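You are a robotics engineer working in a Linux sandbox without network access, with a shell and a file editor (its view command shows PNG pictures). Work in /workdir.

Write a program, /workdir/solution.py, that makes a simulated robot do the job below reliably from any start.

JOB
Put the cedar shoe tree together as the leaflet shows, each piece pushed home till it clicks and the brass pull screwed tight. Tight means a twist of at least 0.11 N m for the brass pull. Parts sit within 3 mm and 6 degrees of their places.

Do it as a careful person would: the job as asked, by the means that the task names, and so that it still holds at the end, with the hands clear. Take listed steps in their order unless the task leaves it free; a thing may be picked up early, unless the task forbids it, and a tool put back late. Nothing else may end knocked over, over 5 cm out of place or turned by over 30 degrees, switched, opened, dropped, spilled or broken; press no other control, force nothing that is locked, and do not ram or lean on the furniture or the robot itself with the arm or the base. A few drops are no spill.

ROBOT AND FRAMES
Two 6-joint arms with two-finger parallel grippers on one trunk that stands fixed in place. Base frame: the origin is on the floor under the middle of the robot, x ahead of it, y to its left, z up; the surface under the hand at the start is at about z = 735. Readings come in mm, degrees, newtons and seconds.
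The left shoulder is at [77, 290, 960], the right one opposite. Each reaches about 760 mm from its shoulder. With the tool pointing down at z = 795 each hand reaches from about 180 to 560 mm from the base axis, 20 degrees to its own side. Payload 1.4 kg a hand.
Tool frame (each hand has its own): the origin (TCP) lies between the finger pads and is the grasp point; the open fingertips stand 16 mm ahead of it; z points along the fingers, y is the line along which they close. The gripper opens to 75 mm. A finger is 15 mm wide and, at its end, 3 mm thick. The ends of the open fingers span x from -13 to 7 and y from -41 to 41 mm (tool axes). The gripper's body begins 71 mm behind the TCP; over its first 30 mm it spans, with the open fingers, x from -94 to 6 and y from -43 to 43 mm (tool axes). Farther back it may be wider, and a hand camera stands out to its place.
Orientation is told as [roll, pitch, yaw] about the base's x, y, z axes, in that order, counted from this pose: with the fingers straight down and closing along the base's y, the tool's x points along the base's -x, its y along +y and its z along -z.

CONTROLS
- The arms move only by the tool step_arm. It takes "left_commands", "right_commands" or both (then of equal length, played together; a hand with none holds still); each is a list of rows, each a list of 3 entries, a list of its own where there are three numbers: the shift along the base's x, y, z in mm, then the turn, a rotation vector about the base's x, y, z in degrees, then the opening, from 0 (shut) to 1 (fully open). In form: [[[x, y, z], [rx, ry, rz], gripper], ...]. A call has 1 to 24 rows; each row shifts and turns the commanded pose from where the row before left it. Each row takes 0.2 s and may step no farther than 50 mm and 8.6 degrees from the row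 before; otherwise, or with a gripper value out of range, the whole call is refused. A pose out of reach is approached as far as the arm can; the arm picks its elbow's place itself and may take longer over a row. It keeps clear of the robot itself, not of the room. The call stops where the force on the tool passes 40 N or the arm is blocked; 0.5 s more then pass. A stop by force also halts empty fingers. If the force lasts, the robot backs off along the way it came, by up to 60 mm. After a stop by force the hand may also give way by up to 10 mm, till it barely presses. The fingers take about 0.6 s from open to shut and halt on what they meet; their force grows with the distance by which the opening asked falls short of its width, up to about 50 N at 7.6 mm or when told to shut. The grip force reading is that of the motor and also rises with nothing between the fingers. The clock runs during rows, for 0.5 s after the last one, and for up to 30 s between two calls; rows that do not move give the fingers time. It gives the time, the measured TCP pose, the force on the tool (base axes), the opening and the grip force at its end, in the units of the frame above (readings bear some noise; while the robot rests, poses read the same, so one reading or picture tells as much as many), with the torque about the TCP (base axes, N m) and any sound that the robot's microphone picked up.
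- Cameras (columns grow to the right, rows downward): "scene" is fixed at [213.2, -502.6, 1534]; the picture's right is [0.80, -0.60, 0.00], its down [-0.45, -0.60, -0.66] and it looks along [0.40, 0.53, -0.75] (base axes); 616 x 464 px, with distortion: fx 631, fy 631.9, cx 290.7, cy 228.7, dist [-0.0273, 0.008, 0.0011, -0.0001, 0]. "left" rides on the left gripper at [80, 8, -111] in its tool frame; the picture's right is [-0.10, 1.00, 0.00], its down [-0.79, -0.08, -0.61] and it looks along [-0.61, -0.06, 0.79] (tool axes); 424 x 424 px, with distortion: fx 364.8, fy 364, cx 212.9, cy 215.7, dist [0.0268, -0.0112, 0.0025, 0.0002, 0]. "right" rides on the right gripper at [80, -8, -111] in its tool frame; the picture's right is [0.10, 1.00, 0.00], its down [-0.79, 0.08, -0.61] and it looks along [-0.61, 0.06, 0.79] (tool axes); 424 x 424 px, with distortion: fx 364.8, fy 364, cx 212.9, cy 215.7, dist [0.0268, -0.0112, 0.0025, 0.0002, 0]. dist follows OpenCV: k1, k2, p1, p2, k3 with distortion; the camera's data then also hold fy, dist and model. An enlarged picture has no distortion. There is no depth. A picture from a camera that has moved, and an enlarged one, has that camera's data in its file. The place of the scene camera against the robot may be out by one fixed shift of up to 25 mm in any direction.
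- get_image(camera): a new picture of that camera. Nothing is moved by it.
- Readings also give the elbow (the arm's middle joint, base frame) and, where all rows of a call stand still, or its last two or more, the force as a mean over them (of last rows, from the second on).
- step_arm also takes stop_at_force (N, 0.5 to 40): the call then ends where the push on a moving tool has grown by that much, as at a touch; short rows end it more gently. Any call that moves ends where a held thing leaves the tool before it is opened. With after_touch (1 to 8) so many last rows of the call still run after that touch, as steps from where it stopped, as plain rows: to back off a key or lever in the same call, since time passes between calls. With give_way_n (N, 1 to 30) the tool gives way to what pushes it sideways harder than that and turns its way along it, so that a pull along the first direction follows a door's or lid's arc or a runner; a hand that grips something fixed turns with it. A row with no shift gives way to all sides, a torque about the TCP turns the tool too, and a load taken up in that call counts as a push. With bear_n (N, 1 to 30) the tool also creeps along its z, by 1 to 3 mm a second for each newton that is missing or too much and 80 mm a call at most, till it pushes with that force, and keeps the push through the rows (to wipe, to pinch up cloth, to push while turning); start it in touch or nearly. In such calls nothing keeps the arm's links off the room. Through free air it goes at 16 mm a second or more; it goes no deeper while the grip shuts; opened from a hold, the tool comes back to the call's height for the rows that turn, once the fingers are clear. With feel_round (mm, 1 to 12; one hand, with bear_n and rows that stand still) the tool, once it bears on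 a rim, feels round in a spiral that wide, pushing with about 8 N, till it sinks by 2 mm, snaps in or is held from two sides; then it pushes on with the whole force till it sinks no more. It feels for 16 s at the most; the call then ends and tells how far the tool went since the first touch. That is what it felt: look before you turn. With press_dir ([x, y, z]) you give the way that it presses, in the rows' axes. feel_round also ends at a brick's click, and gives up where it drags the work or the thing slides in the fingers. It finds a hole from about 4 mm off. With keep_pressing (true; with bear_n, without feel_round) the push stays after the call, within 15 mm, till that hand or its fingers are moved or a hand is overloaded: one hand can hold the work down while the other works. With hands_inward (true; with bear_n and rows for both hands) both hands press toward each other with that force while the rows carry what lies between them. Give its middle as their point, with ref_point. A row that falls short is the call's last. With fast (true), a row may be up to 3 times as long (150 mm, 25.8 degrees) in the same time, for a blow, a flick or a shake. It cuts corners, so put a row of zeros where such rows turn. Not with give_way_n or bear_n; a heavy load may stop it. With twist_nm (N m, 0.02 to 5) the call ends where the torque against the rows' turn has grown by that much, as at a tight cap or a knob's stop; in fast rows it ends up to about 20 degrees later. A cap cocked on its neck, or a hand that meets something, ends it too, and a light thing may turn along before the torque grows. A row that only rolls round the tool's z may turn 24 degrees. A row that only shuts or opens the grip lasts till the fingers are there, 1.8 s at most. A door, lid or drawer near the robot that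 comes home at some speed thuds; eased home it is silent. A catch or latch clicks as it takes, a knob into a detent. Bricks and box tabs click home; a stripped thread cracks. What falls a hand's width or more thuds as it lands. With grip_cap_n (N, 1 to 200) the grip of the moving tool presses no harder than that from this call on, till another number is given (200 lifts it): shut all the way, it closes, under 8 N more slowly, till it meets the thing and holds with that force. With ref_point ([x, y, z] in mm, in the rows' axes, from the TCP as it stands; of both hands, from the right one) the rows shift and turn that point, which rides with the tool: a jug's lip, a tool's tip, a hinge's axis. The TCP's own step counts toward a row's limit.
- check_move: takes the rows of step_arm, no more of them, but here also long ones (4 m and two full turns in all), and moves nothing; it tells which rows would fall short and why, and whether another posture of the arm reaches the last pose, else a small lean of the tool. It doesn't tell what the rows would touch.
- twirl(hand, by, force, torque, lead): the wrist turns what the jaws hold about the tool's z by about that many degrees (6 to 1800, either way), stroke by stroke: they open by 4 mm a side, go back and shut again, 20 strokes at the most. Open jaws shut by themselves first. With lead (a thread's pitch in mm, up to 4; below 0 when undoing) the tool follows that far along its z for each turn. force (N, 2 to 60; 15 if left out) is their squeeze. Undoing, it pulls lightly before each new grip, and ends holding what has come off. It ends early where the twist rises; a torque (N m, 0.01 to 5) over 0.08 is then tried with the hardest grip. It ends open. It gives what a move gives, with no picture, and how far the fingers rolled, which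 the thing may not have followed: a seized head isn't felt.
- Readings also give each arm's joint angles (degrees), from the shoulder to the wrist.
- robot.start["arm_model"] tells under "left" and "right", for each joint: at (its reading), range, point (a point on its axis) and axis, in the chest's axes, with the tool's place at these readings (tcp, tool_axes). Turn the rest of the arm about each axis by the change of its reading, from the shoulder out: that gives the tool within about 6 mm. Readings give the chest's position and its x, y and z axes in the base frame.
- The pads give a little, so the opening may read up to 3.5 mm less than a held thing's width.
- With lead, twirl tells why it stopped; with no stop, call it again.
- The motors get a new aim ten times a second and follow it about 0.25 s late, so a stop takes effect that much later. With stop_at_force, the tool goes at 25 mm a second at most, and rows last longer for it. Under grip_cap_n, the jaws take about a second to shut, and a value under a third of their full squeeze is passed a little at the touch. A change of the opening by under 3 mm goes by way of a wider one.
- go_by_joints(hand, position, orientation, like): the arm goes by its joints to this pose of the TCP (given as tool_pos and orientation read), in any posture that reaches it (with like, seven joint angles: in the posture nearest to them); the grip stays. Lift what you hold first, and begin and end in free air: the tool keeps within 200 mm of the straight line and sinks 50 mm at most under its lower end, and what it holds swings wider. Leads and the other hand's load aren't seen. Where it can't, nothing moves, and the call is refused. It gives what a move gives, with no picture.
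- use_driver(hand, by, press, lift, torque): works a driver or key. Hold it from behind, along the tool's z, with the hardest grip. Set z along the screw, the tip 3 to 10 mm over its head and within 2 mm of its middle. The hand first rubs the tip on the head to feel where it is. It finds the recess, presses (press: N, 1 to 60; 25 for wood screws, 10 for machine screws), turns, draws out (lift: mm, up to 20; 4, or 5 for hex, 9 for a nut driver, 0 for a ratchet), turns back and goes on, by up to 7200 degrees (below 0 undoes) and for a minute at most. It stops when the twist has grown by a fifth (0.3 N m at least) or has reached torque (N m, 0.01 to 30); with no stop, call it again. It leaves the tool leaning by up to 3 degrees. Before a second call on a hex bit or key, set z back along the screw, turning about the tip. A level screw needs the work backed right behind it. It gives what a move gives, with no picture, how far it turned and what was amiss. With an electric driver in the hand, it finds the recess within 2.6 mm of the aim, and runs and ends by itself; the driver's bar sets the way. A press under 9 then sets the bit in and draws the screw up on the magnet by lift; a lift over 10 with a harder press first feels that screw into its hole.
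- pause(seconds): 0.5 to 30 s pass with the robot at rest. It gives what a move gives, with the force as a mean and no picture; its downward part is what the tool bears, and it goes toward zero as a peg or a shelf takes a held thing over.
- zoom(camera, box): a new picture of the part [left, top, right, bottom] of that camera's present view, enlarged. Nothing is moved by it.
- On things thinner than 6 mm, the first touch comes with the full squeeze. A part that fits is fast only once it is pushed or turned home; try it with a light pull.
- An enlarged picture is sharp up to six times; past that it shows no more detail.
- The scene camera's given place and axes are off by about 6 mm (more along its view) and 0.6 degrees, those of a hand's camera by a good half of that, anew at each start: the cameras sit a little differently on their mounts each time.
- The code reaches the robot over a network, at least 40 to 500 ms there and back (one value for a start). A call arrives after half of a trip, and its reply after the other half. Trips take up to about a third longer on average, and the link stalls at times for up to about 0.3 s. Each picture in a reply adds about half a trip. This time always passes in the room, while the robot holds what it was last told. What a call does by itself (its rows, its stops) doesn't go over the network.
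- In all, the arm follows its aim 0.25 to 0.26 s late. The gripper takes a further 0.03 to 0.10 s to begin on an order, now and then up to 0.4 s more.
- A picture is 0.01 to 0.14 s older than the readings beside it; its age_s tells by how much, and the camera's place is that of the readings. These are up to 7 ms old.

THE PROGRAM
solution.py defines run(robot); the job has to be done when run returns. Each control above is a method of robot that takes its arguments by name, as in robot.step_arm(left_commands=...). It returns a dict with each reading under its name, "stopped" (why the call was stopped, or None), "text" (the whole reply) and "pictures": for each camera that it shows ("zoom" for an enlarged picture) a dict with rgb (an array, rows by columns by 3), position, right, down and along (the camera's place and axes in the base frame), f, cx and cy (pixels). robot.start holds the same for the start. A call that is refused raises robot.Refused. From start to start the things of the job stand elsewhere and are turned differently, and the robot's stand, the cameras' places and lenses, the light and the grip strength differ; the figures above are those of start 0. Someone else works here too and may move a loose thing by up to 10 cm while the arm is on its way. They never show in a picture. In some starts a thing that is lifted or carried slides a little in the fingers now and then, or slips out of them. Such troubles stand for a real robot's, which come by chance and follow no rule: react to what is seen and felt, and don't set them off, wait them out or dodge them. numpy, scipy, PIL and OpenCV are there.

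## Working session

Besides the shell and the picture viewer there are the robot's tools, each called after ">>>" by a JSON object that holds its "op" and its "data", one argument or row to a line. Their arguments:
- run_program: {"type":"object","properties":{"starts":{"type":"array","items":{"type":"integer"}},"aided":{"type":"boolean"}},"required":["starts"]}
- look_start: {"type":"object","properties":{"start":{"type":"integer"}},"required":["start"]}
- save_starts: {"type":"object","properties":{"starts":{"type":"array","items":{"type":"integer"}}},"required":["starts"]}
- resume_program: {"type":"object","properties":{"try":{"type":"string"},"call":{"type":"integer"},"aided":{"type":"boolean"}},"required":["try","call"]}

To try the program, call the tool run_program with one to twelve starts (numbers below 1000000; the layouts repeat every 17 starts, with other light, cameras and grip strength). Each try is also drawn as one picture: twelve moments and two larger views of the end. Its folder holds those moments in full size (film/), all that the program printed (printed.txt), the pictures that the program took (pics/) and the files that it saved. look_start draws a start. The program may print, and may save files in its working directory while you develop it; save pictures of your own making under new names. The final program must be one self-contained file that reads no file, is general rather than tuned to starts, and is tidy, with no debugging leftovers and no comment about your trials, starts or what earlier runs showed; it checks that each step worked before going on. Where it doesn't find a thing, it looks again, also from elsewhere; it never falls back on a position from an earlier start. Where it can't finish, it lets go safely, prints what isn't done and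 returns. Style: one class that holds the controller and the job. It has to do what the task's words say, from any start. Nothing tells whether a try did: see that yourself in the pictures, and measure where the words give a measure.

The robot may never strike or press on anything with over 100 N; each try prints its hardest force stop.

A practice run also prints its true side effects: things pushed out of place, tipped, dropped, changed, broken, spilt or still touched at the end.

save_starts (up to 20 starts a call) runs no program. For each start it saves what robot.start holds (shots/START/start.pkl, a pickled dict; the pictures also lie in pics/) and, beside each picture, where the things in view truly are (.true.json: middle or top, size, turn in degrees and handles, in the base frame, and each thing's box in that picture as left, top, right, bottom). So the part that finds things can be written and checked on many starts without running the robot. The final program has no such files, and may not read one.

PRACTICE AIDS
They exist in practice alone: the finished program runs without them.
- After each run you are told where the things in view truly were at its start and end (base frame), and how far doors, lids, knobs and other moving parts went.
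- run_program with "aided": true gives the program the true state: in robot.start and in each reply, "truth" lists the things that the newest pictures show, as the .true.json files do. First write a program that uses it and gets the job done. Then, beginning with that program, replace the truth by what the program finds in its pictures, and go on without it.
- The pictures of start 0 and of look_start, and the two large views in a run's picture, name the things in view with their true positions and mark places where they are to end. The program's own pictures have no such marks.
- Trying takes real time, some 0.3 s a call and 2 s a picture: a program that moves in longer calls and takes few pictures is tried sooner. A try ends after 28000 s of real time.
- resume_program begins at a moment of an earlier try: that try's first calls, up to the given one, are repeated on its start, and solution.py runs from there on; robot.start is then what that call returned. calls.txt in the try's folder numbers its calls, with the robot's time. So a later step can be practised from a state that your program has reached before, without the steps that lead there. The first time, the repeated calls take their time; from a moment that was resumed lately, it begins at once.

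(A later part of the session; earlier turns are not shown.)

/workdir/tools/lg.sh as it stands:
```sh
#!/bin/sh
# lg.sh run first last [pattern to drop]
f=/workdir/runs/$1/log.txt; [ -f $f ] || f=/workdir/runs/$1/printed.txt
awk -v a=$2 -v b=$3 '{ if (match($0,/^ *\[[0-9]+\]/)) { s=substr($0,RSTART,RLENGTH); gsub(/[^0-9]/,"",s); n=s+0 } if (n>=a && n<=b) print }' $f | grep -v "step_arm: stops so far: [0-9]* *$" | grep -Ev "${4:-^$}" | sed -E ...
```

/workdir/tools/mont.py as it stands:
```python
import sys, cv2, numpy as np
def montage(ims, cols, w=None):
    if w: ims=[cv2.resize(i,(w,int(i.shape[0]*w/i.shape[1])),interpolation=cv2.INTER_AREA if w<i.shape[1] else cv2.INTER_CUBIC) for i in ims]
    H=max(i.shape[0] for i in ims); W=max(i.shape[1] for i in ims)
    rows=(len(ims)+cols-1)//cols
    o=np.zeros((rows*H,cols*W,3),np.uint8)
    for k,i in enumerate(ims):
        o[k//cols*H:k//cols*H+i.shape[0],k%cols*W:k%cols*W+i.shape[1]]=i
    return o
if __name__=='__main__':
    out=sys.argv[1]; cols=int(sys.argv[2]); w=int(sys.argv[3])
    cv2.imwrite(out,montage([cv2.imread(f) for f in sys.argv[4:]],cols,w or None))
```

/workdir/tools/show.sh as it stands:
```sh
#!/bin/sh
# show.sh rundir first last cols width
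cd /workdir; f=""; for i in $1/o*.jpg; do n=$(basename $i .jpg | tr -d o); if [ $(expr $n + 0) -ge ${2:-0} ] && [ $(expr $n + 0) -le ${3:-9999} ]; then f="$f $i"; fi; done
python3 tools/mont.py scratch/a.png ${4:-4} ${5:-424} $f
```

View /workdir/scratch/a.png

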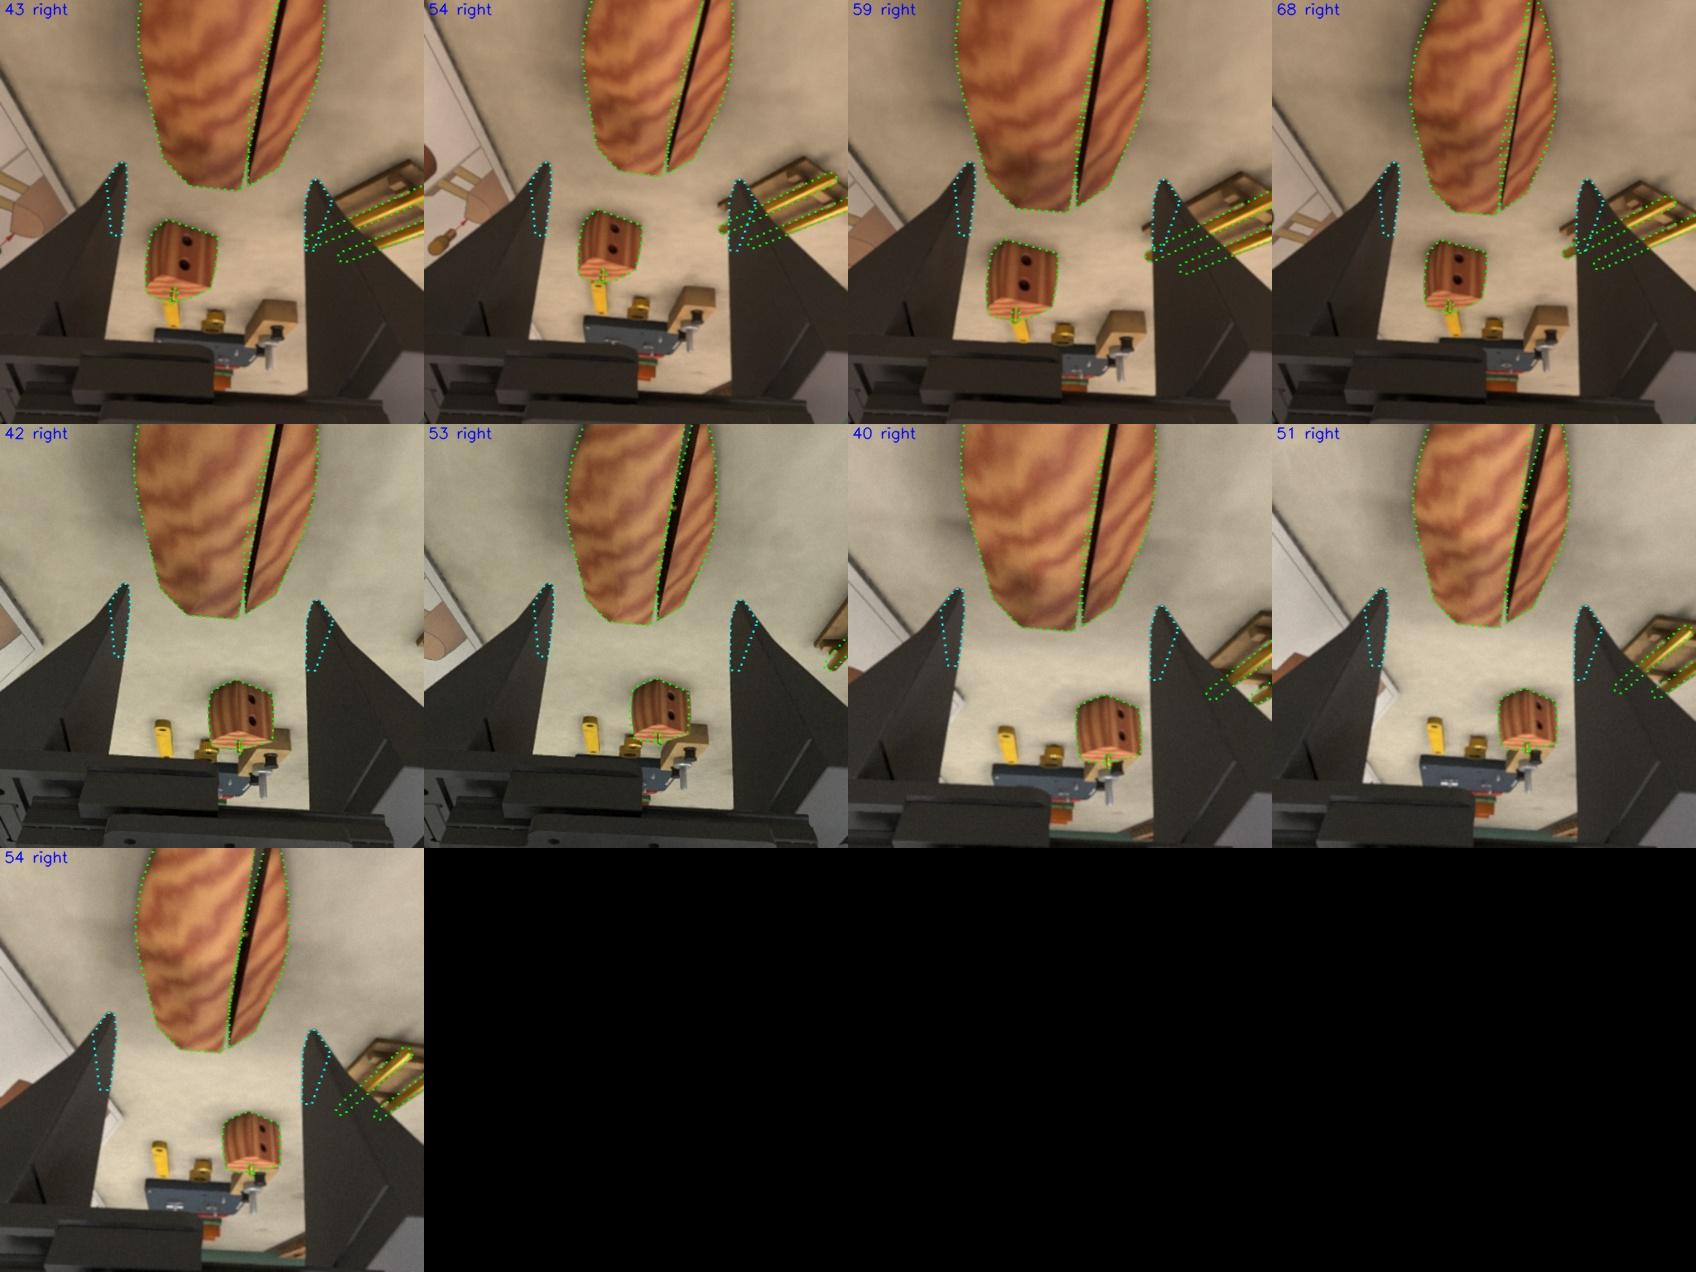

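```bash
cd /workdir; tools/lg.sh 025_start4 13 33 "tube|heel|pull"; echo; tools/lg.sh 025_start9 14 22 "tube|heel|pull"; python3 tools/mont.py scratch/a.png 4 424 $(ls runs/025_start4/o0{1[5-9],2?,3[0-3]}.jpg 2>/dev/null | tail -4) $(ls runs/025_start9/o0{1[3-9],2[0-1]}.jpg 2>/dev/null| tail -4)
```

```text
[14] move right to [400.9 -131.9 755.] miss [0.1 0.2 -0.2 -0.1 -0.3 0.2]
[15] gap right 0 -> 23.9 force 32.5
[16] track right side wing held: True q=[0.9] shown=0.79 n=150 [-0.5 -0.1 -0. -0.2 -0.6 0.2] vs truth [-4.9 8.4 0.9] 
[17] move right to [481.5 -77.3 767.] miss [2.1 -0.9 0.4 -0. -0.2 -0.4]
[18] track right side wing held: True q=[0.93] shown=0.79 n=150 [-0.1 -0. -0. -0.1 0.1 0.] vs truth [-5.5 8.3 0.5] 
[18] track right toe block: True q=[0.85] shown=0.42 n=97 [-2.6 -7.7 0.1 -0.4 -0.3 -1.2] vs truth [-1.2 7.6 0.] 
[20] move right to [480.4 -74.3 767.1] miss [0.8 -0.4 0.3 0. 0.3 -0.2]
[21] track right side wing held: True q=[0.88] shown=0.79 n=149 [-0.1 -0. -0. -0.1 0. 0.] vs truth [-0.2 5.7 0.6] 
[21] track right toe block: True q=[0.8, 0.79] shown=0.40 n=94 [0.5 1.7 1.1 0.2 0.1 -0.3] vs truth [-1.3 7.5 0.] 
[24] move right to [488.9 -74.3 757.6] miss [0.5 0.5 -0.6 -0. -0.2 0.3]
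[25] track right side wing held: True q=[0.9] shown=0.79 n=150 [-0.1 -0. 0.1 -0. 0.1 0.] vs truth [-1.8 6.7 -0.2] 
[25] track right toe block: True q=[0.75, 0.7] shown=0.34 n=77 [0.3 -0.3 -0.4 -0. -0.1 -0.1] vs truth [-1.4 7.6 0.] 
[29] move right to [488.8 -74.3 756.6] miss [0.1 -0.7 0.5 -0.1 0. -0.2]
[30] move right to [488.8 -74.3 754.1] miss [-0.1 1.6 1.6 0. -0.2 0.3]
[31] gap right 29.9 -> 30.0 force 0.0
[32] move right to [487.7 -72.9 808.3] miss [0.8 0.4 0.6 0.1 -0.2 0.]
[33] track right toe block: True q=[0.61, 0.62] shown=0.59 n=150 [-2.3 -0. 0.2 0.2 0.1 0.2] vs truth [-1.5 7.6 0.] 
[33] track right side wing: True q=[0.96] shown=0.76 n=163 [-1.9 0.6 -0. 0.1 0. 0.9] vs truth [-1.9 7.5 0.] 
[33] wing misfit [-3.6 -16.1 0. 0. 0. 1.2]
Trouble with the side wing: the side wing does not face its pins.
[33] RECOVER

[14] gap right 0 -> 24.0 force 29.9
[15] track right side wing held: True q=[0.97] shown=0.81 n=157 [0.3 0.2 -0.3 0.5 0.2 -0.1] vs truth [-6.8 -5.5 -1.9] 
[16] move right to [423.1 -87.4 795.9] miss [-0.4 0.4 -0.9 0.3 -0.2 0.]
[17] track right side wing held: True q=[0.76, 0.76] shown=0.72 n=138 [-0. 0.1 0. 0.1 0. -0.] vs truth [-6.7 -1.8 0.5] 
[17] track right toe block: True q=[0.95] shown=0.47 n=118 [-3.9 -1.3 0.6 0.1 0.3 0.3] vs truth [-8.6 -7.2 0.] 
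[19] move right to [423.8 -87.7 768.2] miss [0.2 -0.3 0.3 -0. 0.1 0.]
[20] track right side wing held: False q=[0.6, 0.62] shown=0.81 n=156 
[20] detect right side wing: False 
[20] track right toe block: True q=[0.94] shown=0.35 n=84 [0.9 0.6 0.1 -0. 0.1 -0.2] vs truth [-8.6 -7.7 0.] 
[21] track right side wing held: False q=[0.59, 0.6] shown=0.81 n=156 
[21] detect right side wing: False 
[21] track right toe block: True q=[0.94] shown=0.36 n=86 [0.1 0. 0. -0. 0. -0.] vs truth [-8.6 -7.7 0.] 
Trouble with the side wing: the side wing is not where it should be.
[21] RECOVER
[22] track right side wing held: True q=[0.61, 0.61] shown=0.80 n=154 [-0. 0. 0. 0. 0.1 -0.] vs truth [-7.8 -6.2 0.] 
[22] track right toe block: True q=[0.93] shown=0.36 n=86 [0. -0. 0. -0. 0. -0.] vs truth [-8.6 -7.8 0.] 
[22] PUT side wing [460. -135.6 735.] -96
```

View /workdir/scratch/a.png

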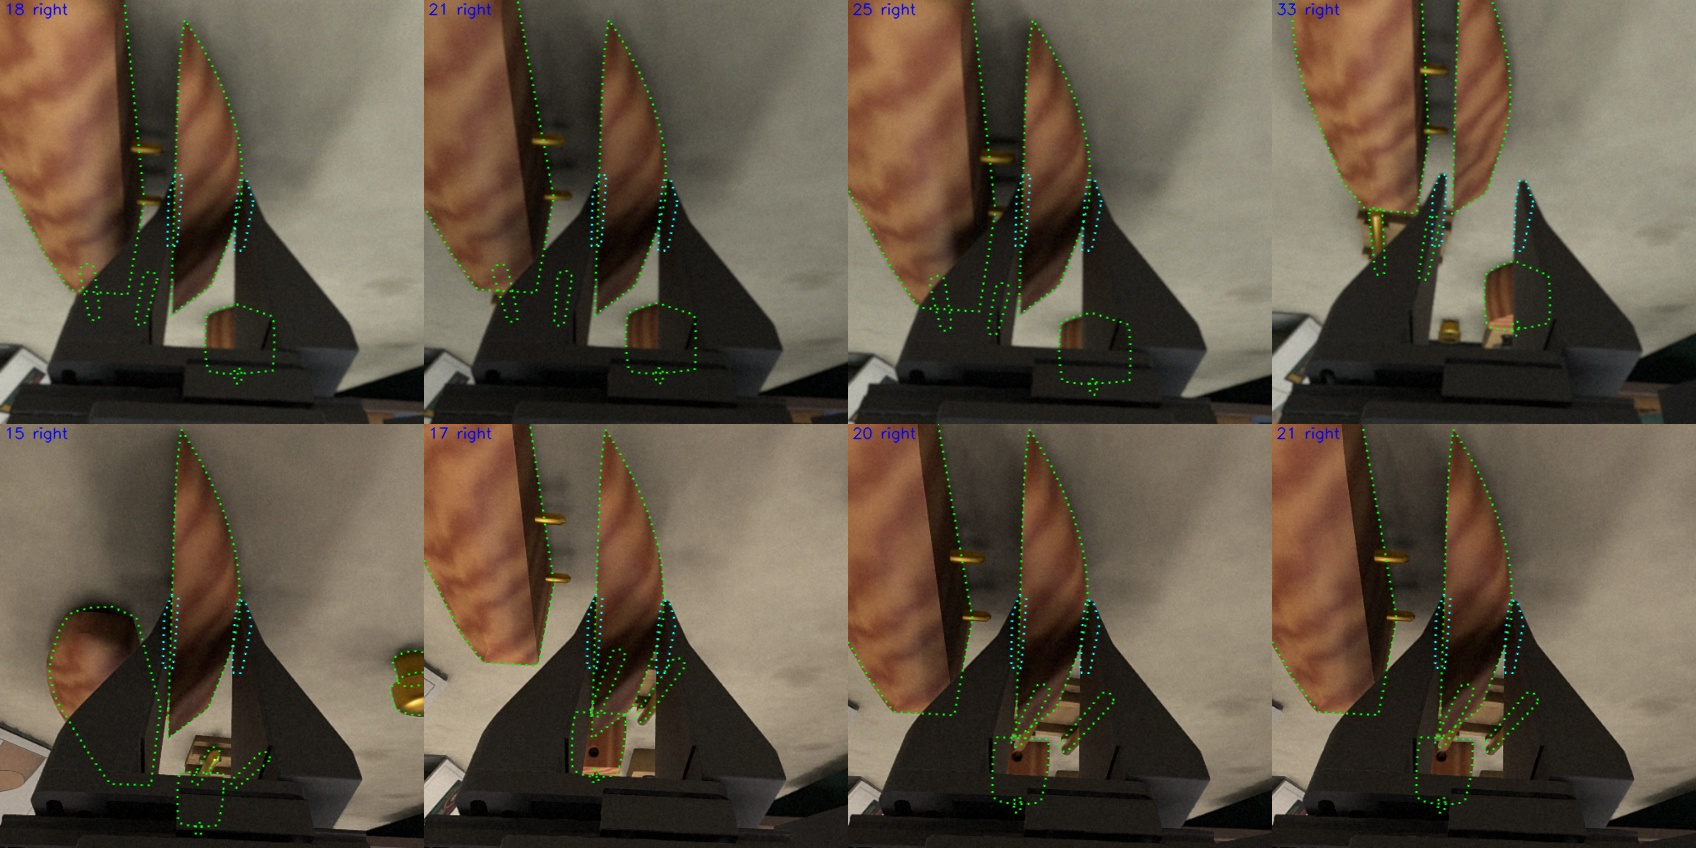

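```bash
cd /workdir; W=135 tools/lg.sh 025_start7 11 60 "tube|heel|pull"; tools/show.sh runs/025_start7 12 79 6 283
```

```text
[11] move right to [576.1 -194.8 834.3] miss [-2.8 -1.1 -6.7 -0.2 0.2 0.]
[12] track right toe block: True q=[0.8, 0.8] shown=1.00 n=233 [3.5 3.3 7.1 0.6 0.2 -0.8] vs truth [-15.1 -1.5 0.] 
[12] track right side wing: True q=[1.0] shown=0.41 n=80 [0.2 0.9 -0.6 0.3 0. 0.1] vs truth [-18.3 1.2 0.] 
[13] move right to [576.7 -155.3 806.7] miss [1.6 0.7 4.8 0. -0.2 0.2]
[14] track right toe block: True q=[0.98] shown=0.74 n=181 [-0.2 0.2 -1.2 -0.1 -0. -0.1] vs truth [-15.8 -0.5 0.] 
[15] move right to [577.4 -153.2 802.] miss [-0.4 0.9 1.8 -0. -0. 0.3]
[18] move right to [580.9 -134.5 755.8] miss [-1. 1.1 0.1 -0.1 0.2 0.2]
[19] gap right 0 -> 52.1 force 36.4
[20] track right toe block held: True q=[0.87] shown=0.80 n=178 [-2.5 0.7 1.7 -1.5 1.4 -0.7] vs truth [-17. 1.1 -0.8] 
[20] PUT toe block [296. -100. 735.] -90
[21] move right to [307. -144.6 823.8] miss [4.2 0.9 0.8 0.4 -0.5 -0.1]
[22] track right toe block held: True q=[0.88] shown=0.78 n=175 [0.2 -0.3 -0. -0.9 -0.5 0.2] vs truth [-23.2 2.6 -0.9] 
[23] move right to [306.8 -144.6 766.2] miss [-5.4 -1.6 -1.9 -0.3 0.5 -0.1]
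[24] track right toe block held: True q=[0.91] shown=0.79 n=175 [0.2 -0.2 -0. -0.6 -0.4 0.2] vs truth [-24.1 2.7 -1.] 
[25] move right to [306.7 -144.6 754.1] miss [-2.2 -1.5 1.4 -0.1 0.3 -0.1]
[26] gap right 67.8 -> 67.9 force 0.1
[27] move right to [303.1 -167.7 811.4] miss [0.6 -0.4 0.5 0.1 -0.3 -0.4]
[28] move right to [302.4 -204.2 835.2] miss [-0.1 -0. -0.1 0. -0. 0.1]
[29] track right toe block: True q=[0.82, 0.82] shown=1.00 n=237 [0.7 0.5 0.1 -0.2 -0.1 -0.1] vs truth [-24.1 2.2 0.] 
[29] PICK right side wing
[30] move right to [500.6 -243.8 835.8] miss [1. 0.3 -0.1 0.3 -0.4 0.2]
[31] track right toe block: True q=[1.0] shown=0.30 n=56 [-0.7 0.6 0.6 0.1 -0. -0.] vs truth [-23.7 2.4 0.] 
[31] track right side wing: True q=[0.94] shown=1.00 n=202 [-3. -5.5 -1.3 -0.2 0.3 0.] vs truth [-20.9 1.7 0.] 
[32] move right to [483.4 -210.1 806.7] miss [-0.5 -0.8 1.8 -0.2 -0.1 0.3]
[33] track right toe block: True q=[1.0] shown=0.20 n=45 [-0.8 1.2 -0.4 0.3 0.1 0.1] vs truth [-19.7 3.5 0.] 
[33] track right side wing: True q=[1.0] shown=0.91 n=191 [-1. -0.7 -0.7 -0.1 0. 0.] vs truth [-20.9 1.3 0.] 
[34] move right to [482.6 -208.8 802.] miss [-1.8 1.9 -2. 0. 0.4 0.1]
[37] move right to [475.5 -193.3 755.] miss [-2.6 -0.4 -0.9 -0.1 0.4 0.1]
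[38] gap right 0 -> 24.1 force 31.3
[39] track right side wing held: True q=[0.8, 0.81] shown=0.85 n=164 [-2.2 -0.6 1.4 0.8 -0.1 1.] vs truth [-21.4 1.4 -0.2] 
[39] track right toe block: True q=[1.0] shown=0.17 n=43 [0.2 -1.1 0.4 -0.2 -0. -0.] vs truth [-19.4 3.4 0.] 
[40] move right to [241.3 -142.7 817.3] miss [0.6 1.3 0.2 -0.3 0. 0.2]
[41] track right side wing held: True q=[0.94] shown=0.89 n=170 [-0.2 -0.1 -0.2 0.1 0. 0.1] vs truth [-18. 6.8 1.9] 
[41] track right toe block: True q=[0.93] shown=0.43 n=115 [-2.7 1.1 2. 0.2 0.2 0.1] vs truth [-19.9 3.3 0.] 
[43] move right to [243.6 -142.8 767.] miss [-0.5 -0.1 -0. 0. 0.1 0.]
[44] track right side wing held: True q=[0.93] shown=0.89 n=170 [-0.1 -0. -0.1 -0. 0.1 0.] vs truth [-21. 3.6 -0.5] 
[44] track right toe block: True q=[0.71, 0.71] shown=0.32 n=76 [0.5 -0.6 -0.4 -0.1 -0.1 -0.2] vs truth [-20.4 3.4 0.] 
[47] move right to [252. -142.7 757.6] miss [0.2 -0.1 -0.2 0.1 0. -0.2]
[48] track right side wing held: True q=[0.92] shown=0.88 n=169 [-0.1 -0. -0.1 0. 0. 0.] vs truth [-19.9 3.7 0.] 
[48] track right toe block: False q=[0.59, 0.58] shown=0.27 n=63 
[48] detect right toe block: False 
[49] track right side wing held: True q=[0.92] shown=0.88 n=169 [-0.1 -0. -0. 0. 0.1 0.] vs truth [-19.9 3.8 -0.] 
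[49] track right toe block: False q=[0.58, 0.57] shown=0.27 n=62 
[49] detect right toe block: False 
Trouble with the side wing: the toe block is not where it should be.
[49] RECOVER
[50] track right side wing held: True q=[0.94] shown=0.88 n=169 [-0. -0. -0. 0. 0. 0.] vs truth [-19.9 3.8 -0.1] 
[50] PUT side wing [474.9 -142.4 735.] -54
[51] move right to [477.1 -193.2 832.5] miss [2.2 0.3 0.4 0.6 -0.8 -0.3]
[52] track right side wing held: True q=[0.91] shown=0.89 n=170 [-0.1 0. 0. 0. 0. -0.] vs truth [-20.5 -1.4 -0.7] 
[52] track right toe block: True q=[1.0] shown=0.64 n=134 [1.5 -0.6 -1.1 -0.1 -0. 0.] vs truth [-20.6 3.3 0.] 
[53] move right to [477.2 -193.2 765.3] miss [-1.4 0.4 0.9 -0. 0.1 0.1]
[54] track right side wing held: True q=[0.81, 0.83] shown=0.88 n=169 [0. 0. 0. 0. -0. -0.] vs truth [-20.7 1. -0.7] 
[54] track right toe block: True q=[1.0] shown=0.32 n=76 [0.7 -0.4 -0.2 -0.2 -0. 0.] vs truth [-20.5 3.3 0.] 
[55] move right to [477.2 -193.2 753.3] miss [-1.4 0.6 2.7 -0.1 0.3 0.1]
[56] gap right 40.1 -> 40.2 force 0.0
 [57] step_arm: right hand out of reach, approached as far as the arm can: row 2 (row 2: joint 6 at its end (1 is at the shoulder); sho
[57] move right to [489.8 -208.9 812.4] miss [-9.9 12.8 -47.5 -0.3 0.1 -0.3]
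 [58] step_arm: right hand out of reach, approached as far as the arm can: row 2 (row 2: joint 6 at its end (1 is at the shoulder); sho
 [59] step_arm: stops so far: 1, the hardest at 40 N 
[59] gap right 84.9 -> 74.9 force 0.0
 [60] step_arm: right hand out of reach, approached as far as the arm can: row 2 (row 2: joint 6 at its end (1 is at the shoulder); sho
[60] move right to [496.9 -210.8 811.6] miss [-9.2 11.6 -37.1 -0.7 0.4 -0.2]
```

View /workdir/scratch/a.png

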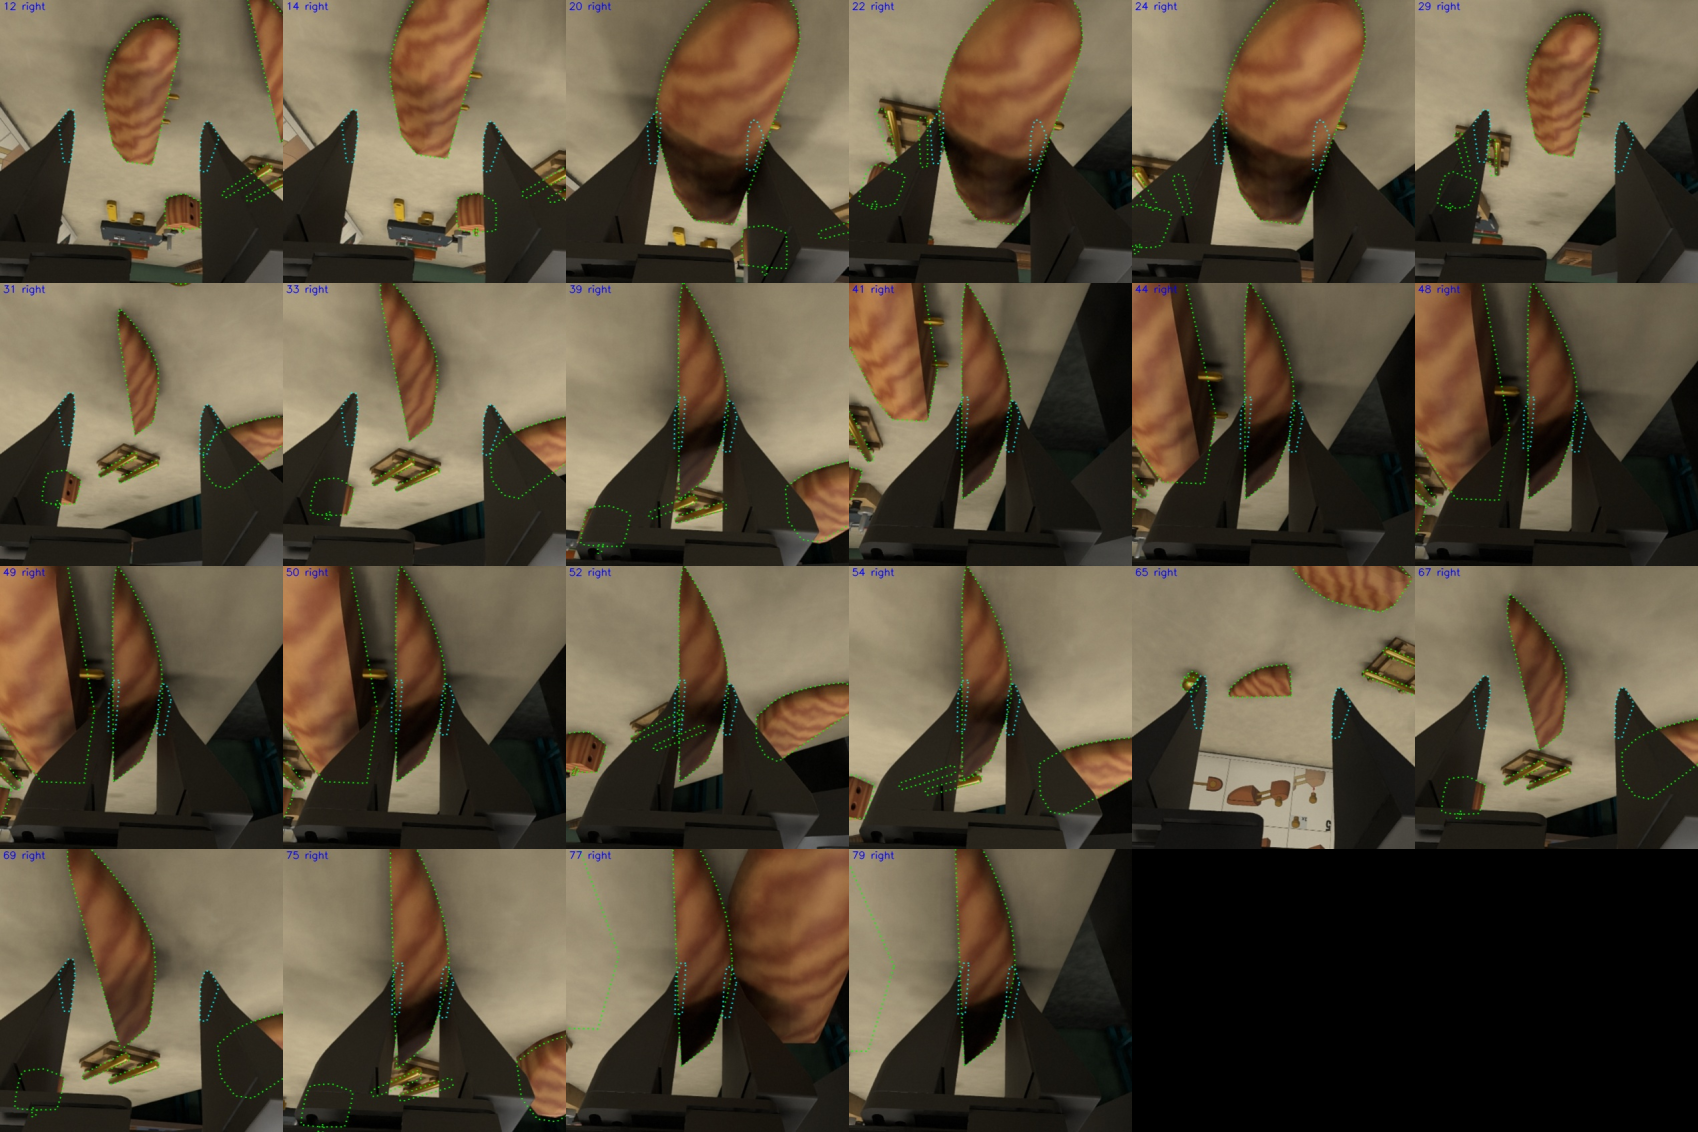

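```bash
cd /workdir; ls; ls src tools scratch runs | head -120; wc -l src/*
```

```text
pics
runs
scratch
shots
solution.py
src
start0
tools
runs:
002_start1
003_start0
003_start2
004_start6
005_start1
005_start13
005_start14
005_start2
005_start6
005_start7
005_start8
005_start9
006_start6
007_start6
008_start2
009_start2
010_start2
011_start2
012_start2
013_start2
014_start2
015_start2
016_start2
017_start2
018_start2
019_start2
020_start2
021_start2
022_start2
023_start2
024_start2
024_start3
025_start0
025_start1
025_start10
025_start11
025_start12
025_start3
025_start4
025_start5
025_start6
025_start7
025_start8
025_start9

scratch:
a.png
b.png
col.py
fing0.py
fit1.pkl
fit2.pkl
fit3.pkl
kin1.py
kp.py
sc_a.png
sc_b.png
sol.py
src_bak1
step1.py
t1.py
t10.py
t11.py
t12.py
t13.py
t14.py
t2.py
t3.py
t4.py
t5.py
t6.py
t7.py
t8.py
t9.py

src:
00_head.py
02_helpers.py
03_core.py
04_move.py
05_job.py
06_steps.py
dev.py
shapes.txt
x1.py
x10.py
x11.py
x12.py
x13.py
x2.py
x3.py
x4.py
x5.py
x6.py
x7.py
x8.py
x9.py
xf.py
xlib.py

tools:
build.sh
e1.py
e2.py
e3.py
e4.py
export_shapes.py
fing_fit.py
lag.py
lg.sh
lib0.py
model_fit.py
model_fit2.py
model_fit3.py
mont.py
offline.py
show.sh
   88 src/00_head.py
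  217 src/02_helpers.py
  359 src/03_core.py
  120 src/04_move.py
  195 src/05_job.py
  314 src/06_steps.py
   95 src/dev.py
   34 src/shapes.txt
    8 src/x1.py
   13 src/x10.py
   19 src/x11.py
   27 src/x12.py
   32 src/x13.py
   24 src/x2.py
   18 src/x3.py
   20 src/x4.py
   18 src/x5.py
   34 src/x6.py
   21 src/x7.py
   58 src/x8.py
   17 src/x9.py
   22 src/xf.py
   33 src/xlib.py
 1786 total
```

```bash
cd /workdir; cat src/00_head.py; cat src/02_helpers.py
```

```text
"""Puts the cedar shoe tree together: side wing, two tubes, heel block, brass pull.

The arms are soft and their readings are some degrees off, so every part is located by fitting
its outline in the hand cameras' pictures. One Kalman filter holds the parts' poses, the arms'
joint offsets and the cameras' mounts. Lengths are in mm, angles in degrees, forces in N.
"""
from functools import partial
from types import SimpleNamespace as Record

import cv2
import numpy as np
from scipy.ndimage import gaussian_filter1d, map_coordinates
from scipy.spatial import ConvexHull
from scipy.spatial.transform import Rotation

TABLE = 735.0
FULL_GAP = 75.0
DOWN = np.diag([-1.0, 1.0, -1.0, 1.0])
JOINTS = [0, 1, 3, 4, 5, 6]
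STIFFNESS = np.array([80.0, 80.0, 80.0, 10.0, 10.0, 10.0])  # N m per radian
FRICTION = np.array([0.18, 0.35, 0.25, 0.2, 0.15, 0.2])  # lag of a moving joint

# A finger's sections in the tool frame: z, front x, back x, inner y, outer y.
FINGER = np.array([[16, 3.5, -3.3, 0, 2.5], [15.3, 6.4, -5.3, 0, 2.7], [0, 6.5, -18.7, 0, 4],
                   [-12, 6.3, -29.6, 0.9, 7.7], [-20, 6.9, -34.8, 0.9, 10.5],
                   [-35, 6.8, -49.7, 1.7, 16.9], [-60, 7, -92, 1.5, 27]])
# Outermost points of a hand with its camera, and the front and top of the robot's shelf.
HAND = [[x, y, z] for x, y, z in ((-94, 45, -60), (-94, -45, -60), (8, 45, -100), (8, -45, -100),
                                  (-45, 35, -160), (-45, -35, -160), (100, 0, -120))]
SHELF = (185.0, 915.0)
# How far beyond its outline a solid of each kind is taken to hide edges.
MARGINS = {"wood": 1.2, "brass": 1.2, "dark": 0.7, "hole": 2.5}

# Spots on the table to look at, and where a hand hovers to see what it is about to grip.
LOOKOUTS = [("right", (490, -180)), ("left", (460, 80)), ("right", (480, -400)),
            ("right", (590, -50)), ("right", (650, -290)), ("left", (570, 150)),
            ("right", (370, -80)), ("left", (360, 60)), ("right", (350, -300)),
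            ("left", (450, 260))]
HOVER = (25, 0, -95)
FARTHEST = 700.0  # beyond this there is only the leaflet, with its drawings of the parts

# Where the parts belong in the toe's frame, and how deep a tube sits in a block.
WING_SEAT = (0, -0.8, 0)
TUBE_SEATS = [(-35.5, 1, 14), (-35.5, 1, 36)]
HEEL_SEAT = (-68.5, -2.2, 0)
PULL_SEAT = (-90.5, -2.2, 50)
SOCKET = 20.0
TIGHT = 0.24  # N m as read: the 0.11 asked for, plus the joints' friction and noise

# How a part is gripped: fingertips' place in its frame, the hand's yaws and leans (the first is
# best), its largest roll, turns of the part that leave its shape alone, how far back the fingers
# clear it, their gap round it, its width, the squeeze.
TOE_GRIP = Record(tip=(37, 11.5, 6), yaws=(180, 174, 186), leans=(22, 16, 10), roll=24, turns=[0],
                  clearance=55, gap=75, width=51, force=40)
PAIR_GRIP = Record(tip=(5, -5, 6), yaws=[180], leans=(20, 14, 26), roll=4, turns=[0],
                   clearance=60, gap=75, width=68, force=40)
WING_GRIP = Record(tip=(36, -28.5, 5), yaws=(180, 174, 168, 162, 186, 192), leans=(20, 15, 10),
                   roll=20, turns=[0], clearance=55, gap=40, width=24, force=35)
TUBE_GRIP = Record(tip=(-8, 0, -8), yaws=(0, 6, -6), leans=(20, 16), roll=24, turns=(0, 180),
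                   clearance=40, gap=30, width=8, force=45)
HEEL_GRIP = Record(tip=(-20, 0, 12), yaws=(0, 6, -6, 12, -12), leans=(16, 12, 8), roll=20,
                   turns=[0], clearance=60, gap=72, width=52, force=40)
FETCH_GRIP = Record(tip=(2, 0, 9), yaws=[0], leans=(30, 35), roll=0, turns=(0, 20, -20, 40, -40),
                    clearance=45, gap=46, width=24, force=35)
SCREW_GRIP = Record(tip=(0, 0, 8), yaws=[0], leans=[0], roll=0, turns=(-30, -60, 0, -90),
                    clearance=45, gap=46, width=24, force=35)
# The parted fingertips, just above the toe's front, before they hold it down.
STEADY_GRIP = Record(tip=(90, 0, 31), yaws=(180, 170, 190), leans=(38, 34), roll=0, turns=[0],
                     clearance=50, gap=26)

# What a piece of work needs round a part: free areas (x from, x to, y from, y to) and hand poses
# within reach (arm, fingertips, yaw, lean).
WING_WORK = Record(areas=[(-25, 120, -74, 44)],
                   poses=[("right", (36, -52, 13), 180, 20), ("right", (42, -66, 5), 180, 20),
                          ("right", (5, -5, 6), 180, 20), ("right", (37, 11.5, 6), 180, 22)])
REAR_WORK = Record(areas=[(-10, 120, -46, 42), (-195, 0, -20, 20), (-175, -60, -44, 40)],
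                   poses=[("right", (90, 0, 23), 180, 38), ("right", (5, -5, 6), 180, 20),
                          ("left", (-135, 1, 75), 0, 20), ("left", (-43, 1, 6), 0, 20),
                          ("left", (-135, -2, 8), 0, 16), ("left", (-90, -2, 58), 10, 0),
                          ("left", (-90, -2, 100), 60, 0), ("left", (-90, -2, 58), 110, 0)])
HANDOVER = Record(areas=[(-35, 35, -35, 35)],
                  poses=[("right", (2, 0, 9), 20, 30), ("left", (0, 0, 8), -30, 0),
                         ("left", (-22, 12, 103), -30, 0)])
# The part of the tube rest that lies under one tube.
BED = [[x, y, 4] for x in range(-44, 45, 11) for y in (-17, 0, 17)]

# Corners of the wooden parts. Toe and wing share a frame: x runs from the rear face to the tip.
# The heel's x points out of its drilled face. All stand on z = 0.

Trouble = RuntimeError


def among(thing, things):
    return any(thing is other for other in things)


def frame(shift=(0, 0, 0), turn=(0, 0, 0)):
    """A pose from a position and a rotation vector."""
    pose = np.eye(4)
    pose[:3, :3] = cv2.Rodrigues(np.radians(np.asarray(turn, float)))[0]
    pose[:3, 3] = shift
    return pose


def inverse(pose):
    return np.linalg.inv(pose)


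def rotvec(matrix):
    return Rotation.from_matrix(matrix[:3, :3]).as_rotvec(degrees=True)


def twist(start, end):
    """Shift and turn from one pose to another, in the first one's axes."""
    step = inverse(start) @ end
    return np.r_[step[:3, 3], rotvec(step)]


def stride(start, end):
    """Shift and turn from one pose to another, in the base's axes."""
    return np.r_[end[:3, 3] - start[:3, 3], rotvec(end[:3, :3] @ start[:3, :3].T)]


def nudged(pose, step):
    return pose @ frame(step[:3], step[3:])


def shifted(pose, shift):
    return frame(shift) @ pose


def between(start, end, share):
    step = stride(start, end) * share
    pose = frame(turn=step[3:]) @ start
    pose[:3, 3] = start[:3, 3] + step[:3]
    return pose


def apply(pose, points):
    return np.asarray(points, float) @ pose[:3, :3].T + pose[:3, 3]


def heading(pose):
    return np.degrees(np.arctan2(pose[1, 0], pose[0, 0]))


def on_table(x, y, yaw, level=0.0):
    return frame((x, y, TABLE + level), (0, 0, yaw))


def hand_pose(tip, yaw, lean=0.0, roll=0.0):
    """The tool with its fingertips at tip, its body toward yaw, leaning to its camera's side."""
    return (frame(tip, (0, 0, yaw)) @ frame(turn=(roll, 0, 0)) @ frame(turn=(0, -lean, 0))
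            @ DOWN @ frame((0, 0, -16)))


def piece(points, material, axis=(0, 0, 1)):
    """A convex solid with its corners, its bounding planes and, if it is round, its axis."""
    hull = ConvexHull(points)
    planes = np.unique(hull.equations.round(4), axis=0)
    return Record(points=np.asarray(points, float)[hull.vertices], planes=planes,
                  material=material, axis=np.array(axis, float))


def carved(corners):
    return piece([[float(v) for v in c.split(",")] for c in corners.split()], "wood")


def turned(profile, pose=np.eye(4), material="brass"):
    """A round piece from (z, radius) pairs."""
    angles = np.radians(np.arange(0, 360, 15))
    rings = [np.c_[r * np.cos(angles), r * np.sin(angles), z + 0 * angles] for z, r in profile]
    return piece(apply(pose, np.vstack(rings)), material, pose[:3, 2])


def placed(part, pose):
    return piece(apply(pose, part.points), part.material, pose[:3, :3] @ part.axis)


def gripper_pieces(gap):
    """Both fingertips first, then the rest of the fingers and the body."""
    levels = [np.array([[x, y + gap / 2, z] for x in (front, back) for y in (inner, outer)])
              for z, front, back, inner, outer in FINGER]
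    spans = [levels[:3]] + [levels[i:i + 2] for i in range(2, len(levels) - 1)]
    fingers = [piece(np.vstack(span) * [1, side, 1], "dark") for span in spans for side in (1, -1)]
    body = [[x, y, z] for x in (-94, 8) for y in (-80, 80) for z in (-100, -58)]
    return fingers + [piece(body, "dark")]


def forward(arm, q):
    """Tool pose and Jacobian (per degree) at these joint angles."""
    pose, axes, points = np.eye(4), [], []
    for axis, point, angle in zip(arm.axes, arm.points, q - arm.zero):
        axes.append(pose[:3, :3] @ axis)
        points.append(apply(pose, point))
        joint = frame(turn=axis * angle)
        joint[:3, 3] = point - joint[:3, :3] @ point
        pose = pose @ joint
    pose = pose @ arm.zero_pose
    axes = np.array(axes)
    return pose, np.vstack([np.radians(np.cross(axes, pose[:3, 3] - points)).T, axes.T])


def joints_for(arm, goal, q, margin=0.0):
    """Joint angles near q that give this tool pose, and by how much they miss it."""
    weight = np.array([1, 1, 1, 4, 4, 4.0])
    for _ in range(40):
        pose, jacobian = forward(arm, q)
        miss = stride(pose, goal) * weight
        if np.abs(miss).max() < 0.01:
            break
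        jacobian = jacobian * weight[:, None]
        step = np.linalg.solve(jacobian.T @ jacobian + 0.03 * np.eye(6), jacobian.T @ miss)
        step *= min(1.0, 20 / np.abs(step).max())
        q = np.clip(q + step, arm.limits[:, 0] + margin, arm.limits[:, 1] - margin)
    return q, np.linalg.norm(miss)


def camera_pose(picture):
    axes = np.transpose([picture["right"], picture["down"], picture["along"]])
    return frame(picture["position"], rotvec(axes))


def project(view, points):
    return points[:, :2] / np.maximum(points[:, 2:], 1.0) * view.focal + view.centre


def sample(image, pixels):
    return map_coordinates(image, [pixels[..., 1], pixels[..., 0]], order=1, mode="nearest")


def colour_maps(view, rgb, table):
    """Per material: a signal that falls across its edge, where it is, and where it is not."""
    red, green, blue = (rgb * table[1] / table).transpose(2, 0, 1)
    r, g, b = ((cv2.GaussianBlur(rgb, (0, 0), 0.8) + 6) / table).transpose(2, 0, 1)
    ruddy, yellow = np.log(r / g), np.log(g / b)
    view.signal = {"wood": red - green, "brass": green - 0.4 * red - 0.9 * blue,
                   "dark": -0.5 * red, "hole": -0.5 * red}
    view.patch = {"wood": (ruddy > 0.22) & (yellow < 0.55), "brass": yellow > 0.48}
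    view.inside = {"wood": view.patch["wood"], "brass": view.patch["brass"] | (b < 0.55),
                   "dark": (r < 0.55) & (ruddy < 0.2), "hole": r < 0.35}
    view.outside = {"wood": (ruddy < 0.12) & (yellow < 0.25), "dark": r > 0.55,
                    "brass": (yellow < 0.42) | (ruddy > 0.3), "hole": (ruddy > 0.22) & (r > 0.2)}
    view.murky = (g < 0.36) & (ruddy < 0.15) & (yellow < 0.25)


def outline(view, part, pose, spacing):
    """Points along a convex piece's outline (camera frame), with outward picture normals."""
    corners = apply(pose, part.points)
    corners = corners[corners[:, 2] > 12]
    if len(corners) < 4:
        return np.zeros((0, 3)), np.zeros((0, 2))
    pixels = project(view, corners)
    ring = cv2.convexHull(pixels.astype(np.float32), returnPoints=False)[:, 0]
    after = np.roll(ring, -1)
    sides = pixels[after] - pixels[ring]
    lengths = np.linalg.norm(sides, axis=1) + 1e-9
    ends = np.r_[0, np.cumsum(lengths)]
    along = np.arange(spacing / 2, ends[-1], spacing)
    side = np.searchsorted(ends, along) - 1
    share = ((along - ends[side]) / lengths[side])[:, None]
    first, second = corners[ring[side]], corners[after[side]]
    near, far = (1 - share) / first[:, 2:], share / second[:, 2:]
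    normals = sides[side][:, ::-1] * [1, -1] / lengths[side, None]
    return (first * near + second * far) / (near + far), normals


def covered(points, material, solids):
    """Which outline points lie behind a solid, or before a hole or their own material."""
    hidden = np.zeros(len(points), bool)
    for kind, planes in solids:
        slope = points @ planes[:, :3].T
        cut = -planes[:, 3] / np.where(np.abs(slope) < 1e-9, 1e-9, slope)
        enter = np.where(slope < 0, cut, 0).max(1)
        leave = np.where(slope > 0, cut, np.inf).min(1)
        hidden |= (enter < leave) & ((enter < 1) | (kind in (material, "hole")))
    return hidden


def solid(part, pose, margin):
    planes = part.planes @ inverse(pose)
    planes[:, 3] -= margin
    return part.material, planes


def glancing_rim(part, rays, outward):
    """Width of the rim in which polished brass mirrors its background and so seems to end."""
    slant = 1 - (rays @ part.axis) ** 2 / (rays ** 2).sum(1) + 1e-6
    sideways = np.clip(1 - (outward @ part.axis) ** 2 / slant, 0, 1)
    return 0.11 * (part.material == "brass") * sideways / np.maximum(slant, 0.15)


def find_edges(view, pixels, normals, material, reach):
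    """Distance along each normal to the material's edge, and whether there is one."""
    steps = np.arange(-reach - 3, reach + 3.01, 0.5)
    track = pixels[:, None] + normals[:, None] * steps[None, :, None]
    fall = -gaussian_filter1d(sample(view.signal[material], track), 1.6, axis=1, order=1)
    column, row = np.clip(track.round().astype(int), 0, view.size - 1).transpose(2, 0, 1)
    inside, outside = view.inside[material][row, column], view.outside[material][row, column]
    fitting = (inside[:, :-12] | inside[:, 2:-10]) & (outside[:, 12:] | outside[:, 10:-2])
    score = fall[:, 6:-6] * fitting * np.exp(-0.5 * (steps[6:-6] / reach) ** 2)
    best, index = score.argmax(1) + 6, np.arange(len(pixels))
    before, peak, after = fall[index, best - 1], fall[index, best], fall[index, best + 1]
    fine = np.clip(0.5 * (before - after) / np.minimum(before - 2 * peak + after, -1e-9), -1, 1)
    return steps[best] + 0.5 * fine, score.max(1) > 0.5
```

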